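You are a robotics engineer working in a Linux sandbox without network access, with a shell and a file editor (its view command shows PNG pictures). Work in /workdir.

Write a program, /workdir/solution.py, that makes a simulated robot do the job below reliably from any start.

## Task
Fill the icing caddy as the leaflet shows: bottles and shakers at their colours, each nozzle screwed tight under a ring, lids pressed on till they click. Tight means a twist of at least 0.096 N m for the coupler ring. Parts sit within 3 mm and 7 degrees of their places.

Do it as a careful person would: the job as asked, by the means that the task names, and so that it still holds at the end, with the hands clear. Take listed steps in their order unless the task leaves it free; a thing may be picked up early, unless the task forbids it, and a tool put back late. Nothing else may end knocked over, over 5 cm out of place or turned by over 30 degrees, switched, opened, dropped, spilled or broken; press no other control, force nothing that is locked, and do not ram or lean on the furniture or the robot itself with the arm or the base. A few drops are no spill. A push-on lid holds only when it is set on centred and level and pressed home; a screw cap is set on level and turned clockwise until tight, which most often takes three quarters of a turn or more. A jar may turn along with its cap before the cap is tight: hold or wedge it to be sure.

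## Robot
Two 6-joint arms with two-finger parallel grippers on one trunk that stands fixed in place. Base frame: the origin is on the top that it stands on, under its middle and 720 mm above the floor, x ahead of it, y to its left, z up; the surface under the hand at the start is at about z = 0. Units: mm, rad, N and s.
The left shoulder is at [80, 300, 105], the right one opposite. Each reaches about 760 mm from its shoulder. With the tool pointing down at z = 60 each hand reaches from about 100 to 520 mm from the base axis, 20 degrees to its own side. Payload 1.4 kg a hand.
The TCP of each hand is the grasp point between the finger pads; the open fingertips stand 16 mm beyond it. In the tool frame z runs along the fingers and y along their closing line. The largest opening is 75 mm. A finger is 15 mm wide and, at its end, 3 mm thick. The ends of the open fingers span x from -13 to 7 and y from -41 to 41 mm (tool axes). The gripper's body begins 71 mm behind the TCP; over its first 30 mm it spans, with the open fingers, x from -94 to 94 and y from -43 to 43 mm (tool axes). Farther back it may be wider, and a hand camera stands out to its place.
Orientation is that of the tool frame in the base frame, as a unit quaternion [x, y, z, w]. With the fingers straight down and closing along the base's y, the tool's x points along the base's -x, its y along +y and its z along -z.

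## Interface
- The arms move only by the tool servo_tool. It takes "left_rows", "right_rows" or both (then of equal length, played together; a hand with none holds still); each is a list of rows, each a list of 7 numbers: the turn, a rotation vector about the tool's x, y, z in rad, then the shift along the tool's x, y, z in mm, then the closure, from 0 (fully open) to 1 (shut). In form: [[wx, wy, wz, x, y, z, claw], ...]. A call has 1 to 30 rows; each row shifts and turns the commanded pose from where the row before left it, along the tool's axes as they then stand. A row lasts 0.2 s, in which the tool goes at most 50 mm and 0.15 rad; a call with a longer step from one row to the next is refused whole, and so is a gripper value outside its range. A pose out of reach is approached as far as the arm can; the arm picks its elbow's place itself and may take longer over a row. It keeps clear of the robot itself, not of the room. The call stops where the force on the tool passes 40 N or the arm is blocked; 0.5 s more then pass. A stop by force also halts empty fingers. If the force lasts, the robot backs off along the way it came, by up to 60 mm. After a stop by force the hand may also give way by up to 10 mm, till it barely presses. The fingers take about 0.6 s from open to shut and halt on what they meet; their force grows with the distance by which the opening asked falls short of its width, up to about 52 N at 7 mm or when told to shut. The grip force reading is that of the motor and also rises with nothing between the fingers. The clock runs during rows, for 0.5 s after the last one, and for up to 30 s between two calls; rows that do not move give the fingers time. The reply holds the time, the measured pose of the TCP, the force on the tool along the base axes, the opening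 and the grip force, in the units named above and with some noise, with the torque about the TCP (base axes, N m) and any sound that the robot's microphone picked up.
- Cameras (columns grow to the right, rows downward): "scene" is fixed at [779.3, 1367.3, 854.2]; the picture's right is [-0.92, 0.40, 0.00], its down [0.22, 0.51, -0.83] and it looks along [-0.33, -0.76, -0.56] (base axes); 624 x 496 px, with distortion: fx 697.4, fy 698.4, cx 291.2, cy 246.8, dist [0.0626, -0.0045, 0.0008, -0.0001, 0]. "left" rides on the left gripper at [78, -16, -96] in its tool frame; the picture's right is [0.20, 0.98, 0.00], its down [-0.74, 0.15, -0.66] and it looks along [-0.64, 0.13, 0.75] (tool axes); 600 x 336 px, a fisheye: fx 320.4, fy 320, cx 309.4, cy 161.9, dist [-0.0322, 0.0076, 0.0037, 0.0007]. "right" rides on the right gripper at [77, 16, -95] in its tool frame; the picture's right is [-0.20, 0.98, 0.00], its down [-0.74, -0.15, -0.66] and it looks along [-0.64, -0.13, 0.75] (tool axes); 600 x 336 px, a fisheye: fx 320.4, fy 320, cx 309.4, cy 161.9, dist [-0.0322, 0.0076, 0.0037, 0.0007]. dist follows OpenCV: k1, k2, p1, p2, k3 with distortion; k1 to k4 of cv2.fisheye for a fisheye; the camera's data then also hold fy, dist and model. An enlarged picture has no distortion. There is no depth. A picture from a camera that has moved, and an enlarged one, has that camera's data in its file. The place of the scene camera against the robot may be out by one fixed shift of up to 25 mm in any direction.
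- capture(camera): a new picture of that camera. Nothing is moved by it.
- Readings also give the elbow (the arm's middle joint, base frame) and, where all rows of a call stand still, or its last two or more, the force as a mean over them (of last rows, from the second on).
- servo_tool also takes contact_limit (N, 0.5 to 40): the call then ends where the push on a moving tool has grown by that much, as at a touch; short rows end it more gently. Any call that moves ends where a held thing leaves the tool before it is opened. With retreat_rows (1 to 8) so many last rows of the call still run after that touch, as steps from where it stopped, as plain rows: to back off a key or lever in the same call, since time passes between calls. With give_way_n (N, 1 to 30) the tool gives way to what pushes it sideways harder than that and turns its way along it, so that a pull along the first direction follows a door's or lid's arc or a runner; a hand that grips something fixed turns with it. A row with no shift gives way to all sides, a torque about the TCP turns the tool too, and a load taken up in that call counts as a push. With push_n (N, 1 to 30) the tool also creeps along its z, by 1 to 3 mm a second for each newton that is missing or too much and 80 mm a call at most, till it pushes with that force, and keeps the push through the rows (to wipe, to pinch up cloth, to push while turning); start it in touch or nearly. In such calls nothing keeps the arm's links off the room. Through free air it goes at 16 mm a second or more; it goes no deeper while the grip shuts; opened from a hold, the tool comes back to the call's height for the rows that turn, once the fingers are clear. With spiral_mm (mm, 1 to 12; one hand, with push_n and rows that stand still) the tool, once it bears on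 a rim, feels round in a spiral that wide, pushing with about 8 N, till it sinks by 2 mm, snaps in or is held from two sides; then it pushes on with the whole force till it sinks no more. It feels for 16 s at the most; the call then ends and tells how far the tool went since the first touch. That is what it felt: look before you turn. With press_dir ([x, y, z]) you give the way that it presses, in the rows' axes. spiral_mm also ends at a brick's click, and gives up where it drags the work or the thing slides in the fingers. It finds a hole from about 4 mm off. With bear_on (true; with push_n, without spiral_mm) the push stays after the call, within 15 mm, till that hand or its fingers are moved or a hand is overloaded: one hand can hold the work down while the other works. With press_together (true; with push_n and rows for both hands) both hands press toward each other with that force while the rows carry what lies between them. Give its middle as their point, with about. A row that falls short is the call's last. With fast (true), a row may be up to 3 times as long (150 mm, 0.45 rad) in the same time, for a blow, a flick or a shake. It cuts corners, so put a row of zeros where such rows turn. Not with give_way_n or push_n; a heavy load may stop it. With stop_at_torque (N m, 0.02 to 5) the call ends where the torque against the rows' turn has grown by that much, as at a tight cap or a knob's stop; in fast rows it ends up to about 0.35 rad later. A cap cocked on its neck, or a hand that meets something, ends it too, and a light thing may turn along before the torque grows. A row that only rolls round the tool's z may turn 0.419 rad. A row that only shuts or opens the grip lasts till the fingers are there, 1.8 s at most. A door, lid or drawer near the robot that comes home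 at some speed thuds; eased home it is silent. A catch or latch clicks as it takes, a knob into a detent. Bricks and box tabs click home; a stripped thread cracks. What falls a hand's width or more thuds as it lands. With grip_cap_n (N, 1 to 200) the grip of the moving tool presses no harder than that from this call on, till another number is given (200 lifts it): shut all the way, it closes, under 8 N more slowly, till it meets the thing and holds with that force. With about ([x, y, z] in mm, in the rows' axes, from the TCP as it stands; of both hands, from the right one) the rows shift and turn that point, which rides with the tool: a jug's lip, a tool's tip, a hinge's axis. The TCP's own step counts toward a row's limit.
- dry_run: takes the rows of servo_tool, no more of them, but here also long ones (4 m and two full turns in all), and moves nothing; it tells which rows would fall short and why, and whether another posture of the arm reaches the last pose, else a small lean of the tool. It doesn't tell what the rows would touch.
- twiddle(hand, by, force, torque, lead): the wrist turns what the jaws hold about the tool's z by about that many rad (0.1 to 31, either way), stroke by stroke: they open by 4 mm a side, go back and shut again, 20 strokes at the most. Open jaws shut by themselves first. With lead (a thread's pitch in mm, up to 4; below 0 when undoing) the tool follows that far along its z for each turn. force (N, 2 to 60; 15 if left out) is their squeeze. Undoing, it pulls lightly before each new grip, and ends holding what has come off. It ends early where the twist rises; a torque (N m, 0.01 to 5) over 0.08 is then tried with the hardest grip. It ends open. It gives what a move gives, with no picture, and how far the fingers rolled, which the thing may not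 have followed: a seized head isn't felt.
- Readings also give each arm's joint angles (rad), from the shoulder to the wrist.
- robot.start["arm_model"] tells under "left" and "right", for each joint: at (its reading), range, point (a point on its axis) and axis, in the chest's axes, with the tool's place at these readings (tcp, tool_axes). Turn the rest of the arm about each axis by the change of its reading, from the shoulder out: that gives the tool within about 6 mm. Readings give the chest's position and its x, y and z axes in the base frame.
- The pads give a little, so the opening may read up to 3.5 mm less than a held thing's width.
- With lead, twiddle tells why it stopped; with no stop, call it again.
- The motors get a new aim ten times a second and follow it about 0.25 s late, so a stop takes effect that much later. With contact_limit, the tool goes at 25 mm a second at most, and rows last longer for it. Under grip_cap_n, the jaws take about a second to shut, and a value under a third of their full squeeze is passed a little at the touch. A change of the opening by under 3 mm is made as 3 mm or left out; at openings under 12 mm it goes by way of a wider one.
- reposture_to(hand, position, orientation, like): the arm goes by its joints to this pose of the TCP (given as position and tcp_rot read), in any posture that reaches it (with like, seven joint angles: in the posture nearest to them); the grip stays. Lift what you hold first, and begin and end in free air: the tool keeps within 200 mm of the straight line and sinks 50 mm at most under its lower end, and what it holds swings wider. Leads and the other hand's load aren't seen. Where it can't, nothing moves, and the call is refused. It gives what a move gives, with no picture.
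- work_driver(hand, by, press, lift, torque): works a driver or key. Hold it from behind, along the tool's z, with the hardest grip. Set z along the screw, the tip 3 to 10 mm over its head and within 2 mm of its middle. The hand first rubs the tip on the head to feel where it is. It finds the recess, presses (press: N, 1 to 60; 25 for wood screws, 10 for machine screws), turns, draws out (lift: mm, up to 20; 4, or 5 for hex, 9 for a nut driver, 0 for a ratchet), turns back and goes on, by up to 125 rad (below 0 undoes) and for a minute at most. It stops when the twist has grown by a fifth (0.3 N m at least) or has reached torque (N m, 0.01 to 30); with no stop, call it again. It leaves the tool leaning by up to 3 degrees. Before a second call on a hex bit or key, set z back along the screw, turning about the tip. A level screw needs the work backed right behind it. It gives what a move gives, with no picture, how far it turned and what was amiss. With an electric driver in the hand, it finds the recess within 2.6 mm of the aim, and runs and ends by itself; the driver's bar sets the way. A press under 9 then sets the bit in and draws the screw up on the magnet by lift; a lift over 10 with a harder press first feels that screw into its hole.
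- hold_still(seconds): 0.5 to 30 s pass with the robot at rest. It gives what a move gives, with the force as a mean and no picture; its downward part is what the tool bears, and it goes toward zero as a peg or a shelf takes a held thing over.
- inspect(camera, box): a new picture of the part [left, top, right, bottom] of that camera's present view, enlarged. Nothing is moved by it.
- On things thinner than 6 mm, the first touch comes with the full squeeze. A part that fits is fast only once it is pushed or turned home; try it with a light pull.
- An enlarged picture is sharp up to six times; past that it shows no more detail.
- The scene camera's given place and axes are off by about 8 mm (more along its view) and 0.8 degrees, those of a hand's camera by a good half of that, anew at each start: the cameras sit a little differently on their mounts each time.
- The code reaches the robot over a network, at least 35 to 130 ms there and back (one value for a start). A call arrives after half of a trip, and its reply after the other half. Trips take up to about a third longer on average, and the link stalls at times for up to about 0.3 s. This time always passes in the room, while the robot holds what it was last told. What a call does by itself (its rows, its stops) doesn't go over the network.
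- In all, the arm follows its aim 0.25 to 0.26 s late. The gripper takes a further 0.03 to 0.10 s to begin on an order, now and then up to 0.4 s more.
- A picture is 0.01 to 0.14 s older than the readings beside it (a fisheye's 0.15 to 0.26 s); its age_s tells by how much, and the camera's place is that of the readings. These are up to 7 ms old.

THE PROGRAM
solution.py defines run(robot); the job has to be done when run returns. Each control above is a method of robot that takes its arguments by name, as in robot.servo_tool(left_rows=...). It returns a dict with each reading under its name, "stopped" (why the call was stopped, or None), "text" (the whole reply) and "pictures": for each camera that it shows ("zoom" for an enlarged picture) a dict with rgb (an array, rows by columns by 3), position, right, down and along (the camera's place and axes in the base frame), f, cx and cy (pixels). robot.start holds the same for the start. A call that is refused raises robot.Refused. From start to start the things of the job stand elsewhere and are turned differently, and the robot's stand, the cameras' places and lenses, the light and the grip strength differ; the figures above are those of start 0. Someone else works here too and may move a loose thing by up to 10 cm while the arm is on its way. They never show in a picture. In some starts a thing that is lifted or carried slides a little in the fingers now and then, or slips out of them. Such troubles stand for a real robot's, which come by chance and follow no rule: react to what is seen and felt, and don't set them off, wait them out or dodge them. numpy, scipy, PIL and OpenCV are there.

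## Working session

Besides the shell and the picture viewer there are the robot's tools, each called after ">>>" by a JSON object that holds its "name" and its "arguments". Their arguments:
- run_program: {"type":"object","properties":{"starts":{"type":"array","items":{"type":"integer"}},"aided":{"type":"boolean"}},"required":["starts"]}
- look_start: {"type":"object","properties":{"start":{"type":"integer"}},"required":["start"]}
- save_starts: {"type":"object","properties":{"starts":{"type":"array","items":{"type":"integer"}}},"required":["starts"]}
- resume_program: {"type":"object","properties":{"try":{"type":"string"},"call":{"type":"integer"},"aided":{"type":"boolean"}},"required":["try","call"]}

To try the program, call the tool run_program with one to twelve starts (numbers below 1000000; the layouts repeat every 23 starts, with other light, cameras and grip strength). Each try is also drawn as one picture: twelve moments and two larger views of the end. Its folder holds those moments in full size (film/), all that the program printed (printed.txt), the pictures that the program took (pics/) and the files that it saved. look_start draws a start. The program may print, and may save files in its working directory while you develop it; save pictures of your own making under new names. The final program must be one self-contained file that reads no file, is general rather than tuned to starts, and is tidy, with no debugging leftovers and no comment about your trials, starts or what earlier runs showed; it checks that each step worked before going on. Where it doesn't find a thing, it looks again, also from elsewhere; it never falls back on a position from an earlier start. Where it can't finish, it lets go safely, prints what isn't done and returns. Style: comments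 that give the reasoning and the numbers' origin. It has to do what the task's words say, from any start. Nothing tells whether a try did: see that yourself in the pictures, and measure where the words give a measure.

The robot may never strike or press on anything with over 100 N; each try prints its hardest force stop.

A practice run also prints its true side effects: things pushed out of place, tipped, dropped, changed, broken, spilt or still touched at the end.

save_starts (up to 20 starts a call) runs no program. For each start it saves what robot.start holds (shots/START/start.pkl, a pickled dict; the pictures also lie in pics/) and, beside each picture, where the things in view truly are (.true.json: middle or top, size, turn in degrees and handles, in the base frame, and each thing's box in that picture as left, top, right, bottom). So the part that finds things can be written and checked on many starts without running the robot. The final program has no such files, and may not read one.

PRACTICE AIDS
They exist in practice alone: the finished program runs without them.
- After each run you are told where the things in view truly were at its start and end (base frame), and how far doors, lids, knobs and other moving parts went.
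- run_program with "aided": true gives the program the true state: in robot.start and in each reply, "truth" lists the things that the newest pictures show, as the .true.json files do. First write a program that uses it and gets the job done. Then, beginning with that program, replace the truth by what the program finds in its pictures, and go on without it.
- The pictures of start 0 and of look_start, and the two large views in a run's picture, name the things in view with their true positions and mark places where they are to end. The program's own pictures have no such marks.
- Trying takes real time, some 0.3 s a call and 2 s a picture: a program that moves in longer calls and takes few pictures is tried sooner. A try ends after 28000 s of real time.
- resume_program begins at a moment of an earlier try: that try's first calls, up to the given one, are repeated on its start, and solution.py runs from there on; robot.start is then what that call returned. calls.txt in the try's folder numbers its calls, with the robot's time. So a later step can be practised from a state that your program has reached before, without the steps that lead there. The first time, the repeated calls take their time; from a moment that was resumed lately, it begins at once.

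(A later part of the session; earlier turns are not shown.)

```bash
cd /workdir && sed -n 1880,2395p solution.py
```

```text
        run = max(runs, key=len, default=[])
        if len(run) < 8:
            run = np.flatnonzero((q[:, 5] > 1.2) & (self.world.leeways(q)[:, 5] > 0.05))
        return turns[run[0]], turns[run[-1]]

    def delivery(self, thing, T, band, rise):
        """The held part's pose like T but for a spin about its axis, whichever suits the arm."""
        count = 4 if thing.kind is BOTTLES and (rise or lean(T) > 0.7) else 72
        poses = T @ pose(about(2, np.arange(count) * 2 * np.pi / count))
        cost = self.costs(poses @ inverse(thing.local), self.pilot.balls(band.opening),
                          [thing], rise, True)
        if np.isinf(cost.min()):
            raise Trouble(f"the {thing.kind.name} cannot be put there as it is held")
        return poses[cost.argmin()]


# ---------------------------------------------------------------------------------------------
# The job
# ---------------------------------------------------------------------------------------------
class Place:
    """Where a part is set on: at a point of the caddy, or of the part in the first of the places
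    that it needs filled.

    entry is how far above that seat the part could catch on a rim, clear how far above it the
    part passes over everything there, and sink how much farther it is screwed or pressed down.
    """

    def __init__(self, name, kind, needs, at, entry, clear=0.0, sink=0.0, label=None):
        self.name, self.kind, self.needs, self.at = name, kind, needs, at
        self.entry, self.clear, self.sink, self.label = entry, max(entry, clear), sink, label
        self.part, self.done, self.attempts = None, False, 0

    def support(self, world):
        return self.needs[0].part if self.needs else world.caddy

    def seat(self, world):
        return world.pose(self.support(world)) @ pose(p=self.at)

    def stack(self, world):
        """The things that show where the place is, from the bottom up. The caddy lies too far
        under a bottle's neck to be in a close picture of it."""
        return [world.caddy] * (self.kind not in (NOZZLES, RINGS)) + [p.part for p in self.needs]

    def surroundings(self, world):
        """Points round the place, enough for a picture to show the stack."""
        middle = apply(self.seat(world), UP * self.entry)
        if self.kind in (NOZZLES, RINGS):
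            return circle(25, middle, 8)[0]
        return circle(45, np.r_[middle[:2], MAT.height + CADDY.height], 8)[0]

    def filled(self):
        """Whether the part is where it is to end, by the task's 3 mm and 7 degrees."""
        return (norm(self.part.local[:3, 3] - self.at + UP * self.sink) < 3
                and lean(self.part.local) < 7 * DEG)


def leaflet():
    """The places, step by step as the leaflet has them. The heights follow from the parts'
    shapes; those at which a ring meets its thread and a lid its catch were measured."""
    depth = CADDY.height - CADDY.floor
    # The names only serve the report; parts are matched to the labels' colours as they are seen.
    colours = "pink", "blue", "green", "orange", "red", "purple", "brown"
    bottles = [Place(f"{colours[i]} bottle", BOTTLES, [], at - UP * depth, depth, label=i)
               for i, at in enumerate(CADDY.squares)]
    shakers = [Place(f"{colours[i]} shaker", SHAKERS, [], at - UP * depth, depth, label=i)
               for i, at in enumerate(CADDY.rounds, len(bottles))]
    nozzles = [Place(f"nozzle of the {b.name}", NOZZLES, [b], UP * 78, 8) for b in bottles]
    rings = [Place(f"ring of the {b.name}", RINGS, [b, nozzle], UP * 75.5, 8, clear=34.5, sink=7)
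             for b, nozzle in zip(bottles, nozzles)]
    lids = [Place(f"lid of the {s.name}", LIDS, [s], UP * 45.5, 6.5, sink=1) for s in shakers]
    return [bottles, nozzles, rings, shakers, lids]


class Hand:
    """What the hand does with a part."""

    SQUEEZE = 25  # N: holds any part well, and is half of what the fingers can do
    TWIST = 0.15  # N m: the 0.096 asked for, and a margin for the friction in the reading
    RING_GRIP = 32  # N: the pads slip on a ring at about 0.008 N m for each newton
    THREAD = 2.3  # mm a turn: a ring sinks by 7 mm in three turns

    def __init__(self, eyes, planner):
        self.eyes, self.planner, self.pilot = eyes, planner, eyes.pilot
        self.world, self.arm = eyes.world, eyes.world.arm
        self.band = None  # by which the last part was taken

    def find_again(self, thing, *others, also=()):
        """Look at a part that the hand has come to; someone may have moved it meanwhile."""
        if all(self.eyes.look(*others, thing, also=also)[-1] is False for _ in range(2)):
            if not thing.parent:
                self.world.lose(thing)
            raise Trouble(f"a {thing.kind.name} is no longer where it was")

    def line_up(self, thing, wanted, depth, *others, also=()):
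        """Check that the fingertips stand at a part as wanted() has it, and mend that. The pads
        are 12 mm wide, so 2 mm aside do no harm; depth is how much too low they may be. A part
        that stands can well be gripped a little higher."""
        world, tips = self.world, UP * Gripper.TIP
        height = 3 if lean(world.pose(thing)) < 0.7 else 1.5
        for patience in (1, 1, 1.3, 1.7):
            world.loosen(thing, spread(0, 0, 0.5, 0.7))
            self.find_again(thing, *others, also=also)
            miss = apply(world.pose(world.hand), tips) - apply(wanted(), tips)
            if norm(miss[:2]) < 2.2 * patience and -depth < miss[2] / patience < height:
                return
            self.pilot.settle(wanted(), 5)
        raise Trouble(f"the fingers cannot be brought to a {thing.kind.name}")

    def approach(self, thing, tool, opening, rise):
        """Come down on a part from so high above, to a tool pose planned for where it was seen."""
        world, pilot, planned = self.world, self.pilot, self.world.pose(thing)

        def wanted():
            T = world.pose(thing)
            if thing.kind is not BOTTLES:  # a round part's spin means nothing
                T = pose(turn_onto(planned[:3, 2], T[:3, 2]) @ planned[:3, :3], T[:3, 3])
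            return T @ inverse(planned) @ tool

        pilot.travel(pilot.reach(shifted(tool, UP * rise)), opening)
        if not thing.parent:
            world.loosen(thing, spread(0, 2, 2, 0))
        self.find_again(thing)
        pilot.straight(shifted(wanted(), UP * (rise - 12)), 0.3)
        pilot.straight(wanted(), 0.2)
        self.line_up(thing, wanted, 1.5)

    def pick(self, thing, band, tool):
        world, arm = self.world, self.arm
        self.band = band
        self.approach(thing, tool, band.opening, self.rise_over(thing, tool))
        arm.grip(1.0, grip_cap_n=self.SQUEEZE)
        if abs(arm.opening - band.width) > 5:
            self.let_go()
            world.lose(thing)
            raise Trouble(f"the fingers missed a {thing.kind.name}")
        # The pads centre the part between them and turn it square to them.
        held = world.relative(thing, world.hand)[0]
        pad, keep = apply(inverse(held), UP * (Gripper.TIP - 5))[2] * UP, [1, 0, 1]
        if band.ends:
            pad, keep = UP * band.width / 2, [0, 1, 0]
        R = turn_onto(held[:3, 2], unit(held[:3, 2] * keep)) @ held[:3, :3]
        if len(band.tools[0]) == 4:
            R = R @ about(2, wrap(bearing(R[1]), np.pi / 2))
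        world.put(thing, pose(R, apply(held, pad) * [1, 0, 1] - R @ pad),
                  np.diag(np.square([0.6 * DEG, 2 * DEG, 1 * DEG, 1.2, 0.3, 1.0])), world.hand)
        world.held = thing
        self.pilot.rise(20, 0.25)
        with contextlib.suppress(Trouble):  # a nozzle may be as dark as the fingers; it is seen later
            self.check_hold()

    def check_hold(self, *others, also=()):
        """See how the part sits in the fingers; it may have slid along the pads, pivoted or spun.
        Tells what the same picture shows of the other things. The opening shows that the part is
        there, so after the widest search the best fit is taken even if it is poor."""
        thing, eyes = self.world.held, self.eyes
        across = np.array([0, 1, 0])
        pivot = 2 * DEG * np.r_[across, np.cross(across, thing.local[:3, 3] - UP * (Gripper.TIP - 5))]
        play = (in_axes(spread(spin=3), thing.local[:3, :3]) + np.outer(pivot, pivot)
                + np.diag(np.square([0.3 * DEG, 0, 0, 1, 0.05, 1])))
        view = eyes.close_view([thing, *others], also)
        for slid, enough in ((0.3, eyes.SEEN), (3, eyes.FAINT), (6, 0.22)):
            self.world.loosen(thing, slid ** 2 * play)
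            if eyes.refit(view, thing, enough=enough):
                return eyes.look(*others, view=view)
        raise Trouble(f"the {thing.kind.name} is not to be seen in the fingers")

    def open(self):
        self.arm.grip(1 - self.band.opening / Arm.OPEN)

    def let_go(self):
        """Ease the push, and open."""
        self.arm.push(UP * 0)
        self.world.held = None
        self.open()

    def rise_over(self, thing, tool):
        """How far a tool has to rise for its fingertips to be well clear of a part."""
        top = apply(self.world.pose(thing), thing.shape.skin)[:, 2].max()
        return max(top + 15 - apply(tool, UP * Gripper.TIP)[2], 28)

    def set_down(self, T):
        """Set the held part down on the mat, in a pose like T."""
        world, pilot, thing = self.world, self.pilot, self.world.held
        T = self.planner.delivery(thing, T, self.band, 0)
        pilot.travel(pilot.reach(shifted(T, UP * 22) @ inverse(thing.local)))
        with contextlib.suppress(Trouble):
            self.check_hold()
        pilot.straight(shifted(T, UP * 6) @ inverse(thing.local), 0.2)
        pilot.straight(shifted(T, UP * -2.5) @ inverse(thing.local), 0.1, learn=False)
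        T, rise = world.pose(thing), self.rise_over(thing, world.pose(world.hand))
        world.put(thing, *world.resting(thing.kind, righted(T) if lean(T) < 0.7 else T, 4))
        self.let_go()
        pilot.rise(rise)
        if self.eyes.look(thing) != [True]:
            world.lose(thing)

    def put_aside(self, *planned):
        """Set the held part down as planned, else wherever that can be done, if need be just as
        it is held."""
        thing = self.world.held
        poses = [T for T, _ in self.planner.halts(thing)]
        poses += [self.planner.as_held(thing, T) for T in poses[::len(poses) // 3]]
        for T in [*planned, *poses]:
            try:
                return self.set_down(T)
            except Trouble:
                if not self.world.held:
                    raise
        raise Trouble(f"the {thing.kind.name} cannot be put down")

    def insert(self, place):
        """Bring the held part over its place, and lower it in; gives its spin there. Chamfers
        and the soft arm forgive about 2 mm; the last look has to show it well within that."""
        world, pilot, thing, aim = self.world, self.pilot, self.world.held, np.zeros(3)

        def tool(height):
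            return shifted(place.seat(world), aim + UP * height) @ spin @ inverse(thing.local)

        def miss():
            return step_between(place.seat(world) @ spin, world.pose(thing))

        def look(*needed):
            """One thing of the stack shows where the place is; none that is needed may be gone."""
            world.loosen(place.support(world), spread(0.2 * bool(place.needs), 0.1, 0.2, 0))
            stack = place.stack(world)
            seen = dict(zip(stack, self.check_hold(*stack, also=[place.surroundings(world)])))
            if not any(seen.values()) or any(seen[need.part] is False for need in needed):
                raise Trouble(f"the place of the {place.name} is not as it should be")

        if place.kind not in (NOZZLES, RINGS):  # so that it does not pivot where it meets a rim
            self.arm.grip(1.0, grip_cap_n=200)
        for attempt in range(3):
            spin = inverse(place.seat(world)) @ self.planner.delivery(
                thing, place.seat(world), self.band, place.entry + 3)
            pilot.travel(pilot.reach(tool(place.clear + 16)))
            look(*place.needs)
            if place.clear > place.entry:
                pilot.straight(tool(place.clear + 3), 0.2)
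                pilot.straight(tool(place.entry + 14), 0.15)
            for near_enough in (1, 1, 1.2, 1.4, 1.6):
                pilot.settle(tool(place.entry + 5), 5)
                look()
                if norm(miss()[3:5] - aim[:2]) < near_enough:
                    break
            pilot.straight(tool(-4), 0.08, learn=False)
            self.check_hold()
            if miss()[5] < 3.2:
                return spin
            # The side that caught is raised. A cap has to go toward it, a peg away from it.
            raised = np.cross(UP, miss()[:3])
            aim += unit(raised) * min(norm(raised) / (3 * DEG), 1) * (1.5 if place.needs else -1.5)
            if attempt:  # it may be the hand that meets something, so it is turned next time
                self.planner.failed.append(tool(0))
            pilot.rise(place.clear + 16 - miss()[5], 0.2)
            self.check_hold()
        raise Trouble(f"the {place.name} does not go in")

    def press(self, clicks):
        """Press down harder and harder till there is a click more than so many. The task gives
        30 N at most; the joints' friction takes a few."""
        for force in (14, 19, 23, 27, 33):
            if self.arm.clicks == clicks:
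                self.arm.push(-UP * force)
        return self.arm.clicks > clicks

    def screw(self, place):
        """Turn a ring that is on its thread, stroke by stroke, till the twist is there twice
        running. The robot's own twiddle opens the jaws too wide for the nozzles next to it."""
        world, pilot, ring, stops, turned = self.world, self.pilot, place.part, 0, 0.0
        grasp = self.band.tools[0, 0]

        def tool(turn):
            """The hand straight over the ring, turned so far clockwise."""
            R = world.pose(ring.parent)[:3, :3] @ about(2, -turn)
            return pose(R, world.pose(ring)[:3, 3]) @ grasp

        def turn_now():
            """The hand's present turn, counted as the stroke's are."""
            turn = bearing(grasp[:3, 0]) - bearing(world.relative(world.hand, ring.parent)[0][:3, 0])
            expected = first + pilot.here()[5] - pilot.reach(tool(first))[5]
            return expected + wrap(turn - expected)

        def arc(start, end):
            return np.linspace(start, end, int(abs(end - start) / 0.15) + 2)[1:]

        while stops < 2 and turned < 2 * place.sink / self.THREAD * 2 * np.pi:
            first, last = self.planner.stroke(ring, tool)
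            pilot.straight(tool(turn_now()), 0.2)
            pilot.along([tool(turn) for turn in arc(turn_now(), first)], 0.9)
            self.line_up(ring, lambda: tool(first), 2.5, ring.parent, also=[place.surroundings(world)])
            self.arm.grip(1.0, grip_cap_n=self.RING_GRIP)
            if ring.local[2, 3] > place.at[2] - 1:  # the thread takes only under a push
                self.arm.push(-UP * 10)
                self.arm.push(UP * 0)
            start = turn_now()
            pilot.along([shifted(tool(turn), -UP * (turn - start) / (2 * np.pi) * self.THREAD)
                         for turn in arc(start, last)], 0.8, learn=False, stop_at_torque=self.TWIST)
            reply, rolled = self.arm.reply, turn_now() - start
            turned += max(rolled, 0.5)
            self.open()
            sunk = min(rolled / (2 * np.pi) * self.THREAD, ring.local[2, 3] - place.at[2] + place.sink)
            world.put(ring, shifted(ring.local, -UP * sunk), spread(1, 1, 0.5, 1), ring.parent)
            world.loosen(ring.parent, spread(0.7, 1, 0.4, 0))
            stops = (stops * (rolled < 0.4) + 1) * bool(reply["stopped"])
        return stops == 2

    def fit(self, place):
        """Put the held part in its place and make it fast."""
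        world, thing, clicks = self.world, self.world.held, self.arm.clicks
        spin = self.insert(place)
        fast = place.kind is not LIDS or self.press(clicks)
        world.put(thing, pose(p=place.at) @ spin, spread(1.5, 2, 0.8, 1.5), place.support(world))
        place.part = thing
        self.let_go()
        self.leave(place, self.screw(place) if place.kind is RINGS else fast)

    def fasten(self, place):
        """Come back to a ring that is not tight, or press a lid on with the shut fingertips."""
        thing, clicks, self.band = place.part, self.arm.clicks, place.kind.bands[0]
        _, tools, costs = self.planner.grasps(thing, self.world.pose(thing), held=True)[0]
        tool = tools[costs.argmin()]
        if place.kind is RINGS:
            self.approach(thing, tool, self.band.opening, 50)
            self.leave(place, self.screw(place))
        else:
            top = apply(self.world.pose(thing), UP * (LID.height + 2))
            self.approach(thing, shifted(tool, top - apply(tool, UP * Gripper.TIP)), 0, 25)
            self.leave(place, self.press(clicks))

    def leave(self, place, fast):
        """Rise from a part that was put in its place, and see how it sits."""
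        world, thing = self.world, place.part
        self.pilot.rise(self.rise_over(thing, world.pose(world.hand)) + place.clear - place.entry)
        seen = self.eyes.look(*place.stack(world), thing, also=[place.surroundings(world)])
        if not seen[-1]:
            world.loosen(thing, spread(4, 0, 1.5, 3))
        if not (seen[-1] and place.filled() or self.eyes.confirm(thing)):
            world.lose(thing)
            raise Trouble(f"the {place.name} did not stay in its place")
        place.done = fast and place.filled()
        if not place.filled() and place.kind is not RINGS:  # it will be taken and set in again
            world.put(thing, world.pose(thing), spread(2, 2, 2, 2))
            place.part = None
        if not place.done:
            raise Trouble(f"the {place.name} does not sit right")


class Job:
    ATTEMPTS = 8  # moves for one place; a part that lies badly takes three without any mishap

    def __init__(self, robot):
        scene = robot.start["pictures"]["scene"]
        eye, along = np.array(scene["position"]), np.array(scene["along"])
        middle = eye - along * eye[2] / along[2]  # the scene camera is aimed at the work
        self.arm = Arm(robot, "left" if middle[1] > 0 else "right")
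        self.world = World(self.arm, robot.start)
        self.room = Room(self.world, robot.start)
        self.pilot = Pilot(self.world, self.room)
        self.eyes, self.planner = Eyes(robot, self.pilot), Planner(self.pilot)
        self.hand = Hand(self.eyes, self.planner)
        self.steps = leaflet()
        self.places = sum(self.steps, [])

    def lookouts(self):
        """Points of the table all round the arm, those ahead of the robot first."""
        base = self.arm.chain.base * [1, 1, 0]
        return [base + 340 * heading(b * DEG) for b in (-25, 0, -55, 30, 60, -85)]

    def begin(self):
        self.arm.follow(([[self.arm.q[0], -0.15, 1.5, 1.4, 0, 0]], 1))  # straight up and back
        self.eyes.look_at_fingers()
        self.eyes.find_caddy(self.lookouts())
        self.room.unknown = 110
        self.eyes.search(KINDS)
        self.eyes.find_leaflet()
        self.room.unknown = 0

    def open_places(self):
        """The places that can be worked on, of the earliest step that has any."""
        for place in self.places:
            if place.part not in self.world.things or not place.part.parent:
                place.part, place.done = None, False
        for step in self.steps:
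            places = [place for place in step if not place.done and place.attempts < self.ATTEMPTS
                      and all(need.done for need in place.needs)]
            if places:
                return places
        return []

    def pairs(self, places):
        """The parts, loose or in the hand, that could go to these places, each with its place."""
        parts = [part for part in self.world.all(places[0].kind)
                 if part.parent in (None, self.world.hand)]
        if places[0].label is None:
            return [(part, places[0]) for part in parts]
        empty = [place for place in self.places if place.kind is places[0].kind and not place.part]
        apart = [np.median(part.unlike, 0)[place.label] for part in parts for place in empty]
        matches = zip(*linear_sum_assignment(np.reshape(apart, (len(parts), len(empty))) ** 2))
        return [(parts[i], empty[j]) for i, j in matches if empty[j] in places]

    def choose(self, pairs):
        """The easiest next move for one of these parts; None if there is none. Near the robot's
        own body a grasp with 5 mm to spare is sought first."""
        plans = []
        for halting, most, margins in ((False, 2 * Planner.HALT, [5]), (True, np.inf, [5, 0])):
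            plans += [(*plan, *pair) for pair in pairs for plan in self.planner.plans(*pair, halting)]
            plans.sort(key=lambda plan: plan[0])
            for margin, (cost, *plan) in itertools.product(margins, plans[:50]):
                band, tool, _, part, _ = plan
                tools = tool, shifted(tool, UP * self.hand.rise_over(part, tool))
                if cost < most and all(self.pilot.allowed(T, band.opening, margin) for T in tools):
                    return plan
        return None

    def advance(self, places):
        """Move one part on: into its place, to where it can be taken better, or fast."""
        world, kind = self.world, places[0].kind
        for place in places:
            if place.part:
                place.attempts += 2
                return self.hand.fasten(place)
        if world.lost is not None or not self.pairs(places):
            near, world.lost = world.lost, None
            self.eyes.search([kind], near)
        pairs = self.pairs(places)
        others = [thing for thing in world.loose() if thing.kind is not kind]
        in_the_way = [(other, place) for part, place in pairs for other in others
                      if norm(world.middle(other) - world.middle(part)) < 120]
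        plan = self.choose(pairs) or self.choose(in_the_way)
        if not plan:
            for place in places:
                place.attempts += self.ATTEMPTS / 3
            for part in world.loose(kind):  # they may be wrongly seen, so they are sought anew
                world.lose(part)
            raise Trouble(f"no {kind.name} is to be found within reach")
        band, tool, halt, part, place = plan
        place.attempts += 1
        self.planner.failed.append(tool)
        self.hand.pick(part, band, tool)
        self.planner.failed.pop()
        if halt is not None:
            self.hand.put_aside(halt)
        elif (part, place) in self.pairs(places):
            self.hand.fit(place)
        else:
            raise Trouble(f"a {kind.name} has another colour than it seemed to have from afar")

    def get_clear(self):
        """Rise from whatever the hand is at, and put down what it holds."""
        world, hand = self.world, self.hand
        if not world.held and hand.band and 10 < self.arm.opening < hand.band.width + 3:
            hand.let_go()
        with contextlib.suppress(Trouble):
            self.pilot.rise(45)
        with contextlib.suppress(Trouble):
            if world.held:
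                hand.put_aside()
        if world.held:
            raise Trouble(f"a {world.held.kind.name} cannot be put down")
        tips = apply(world.pose(world.hand), UP * Gripper.TIP)
        with contextlib.suppress(Trouble):
            if tips[2] < BOTTLE.height + 20:  # a lost part may stand between them
                self.pilot.rise(BOTTLE.height + 25 - tips[2])

    def check_caddy(self):
        """See that the caddy is where it was, and all that was put in is still there."""
        world, eyes, caddy = self.world, self.eyes, self.world.caddy
        world.loosen(caddy, spread(0, 1.5, 4, 0))
        self.pilot.lookout(caddy.local[:3, 3], 380)
        view = View(eyes.picture(apply(caddy.local, CADDY.border[0]), 0.08))
        if not eyes.refit(view, caddy):
            eyes.find_caddy([caddy.local[:3, 3], *self.lookouts()])
            view = View(eyes.picture(apply(caddy.local, CADDY.border[0]), 0.08))
        parts = [place.part for place in self.places if place.part in world.things]
        for part in [part for part in parts if eyes.refit(view, part, 0.3) is False]:
            if part in world.things and not eyes.confirm(part):
                print(f"a {part.kind.name} has left its place")
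                world.lose(part)

    def work(self):
        """Go on while there is a place to work on. After any trouble, and at the end, the
        caddy is looked over."""
        while places := self.open_places():
            try:
                self.advance(places)
                if not self.open_places():
                    self.check_caddy()
            except Exception as trouble:  # a refused call or a failed fit is got over likewise
                print(trouble)
                self.get_clear()
                self.check_caddy()

    def finish(self):
        """Leave the hand empty, high and clear of everything."""
        if self.world.held:  # it could not be carried off, so it is lowered till it rests
            self.pilot.straight(self.planner.as_held(self.world.held, self.world.pose(self.world.held))
                                @ inverse(self.world.held.local), 0.1, learn=False, contact_limit=12)
            self.hand.let_go()
            self.pilot.rise(60)
        if self.world.caddy:
            self.pilot.lookout(self.world.caddy.local[:3, 3], 380)


def run(robot):
    job = Job(robot)
    try:
        job.begin()
        job.work()
    except Exception as trouble:  # whatever went wrong, the hand is to be left empty and clear
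        print(trouble)
    try:
        job.finish()
    except (Trouble, robot.Refused) as trouble:
        print(trouble)
    undone = [place.name for place in job.places if not (place.done and place.part in job.world.things)]
    print("Not done: " + ", ".join(undone) if undone else "The caddy is filled.")
```

```bash
cd /workdir && cat > exp/t96.py <<'E'
import glob,os,cv2,numpy as np,sys
runs=sorted(glob.glob(f'runs/{sys.argv[1]}_start*'))
for k in range(0,len(runs),6):
    tiles=[]
    for r in runs[k:k+6]:
        f=sorted(glob.glob(r+'/pics/*_zoom.png'),key=lambda p:int(os.path.basename(p).split('_')[0]))[-1]
        t=cv2.imread(f);t=cv2.resize(t,(520,520),interpolation=cv2.INTER_AREA)
        cv2.putText(t,r[-9:],(4,18),0,.6,(255,255,255),2);tiles.append(t)
    while len(tiles)%3:tiles.append(tiles[0]*0)
    cv2.imwrite(f'v/end{k//6}.png',np.vstack([np.hstack(tiles[i:i+3]) for i in range(0,len(tiles),3)]))
E
python3 exp/t96.py 045
```

```text
(no output)
```

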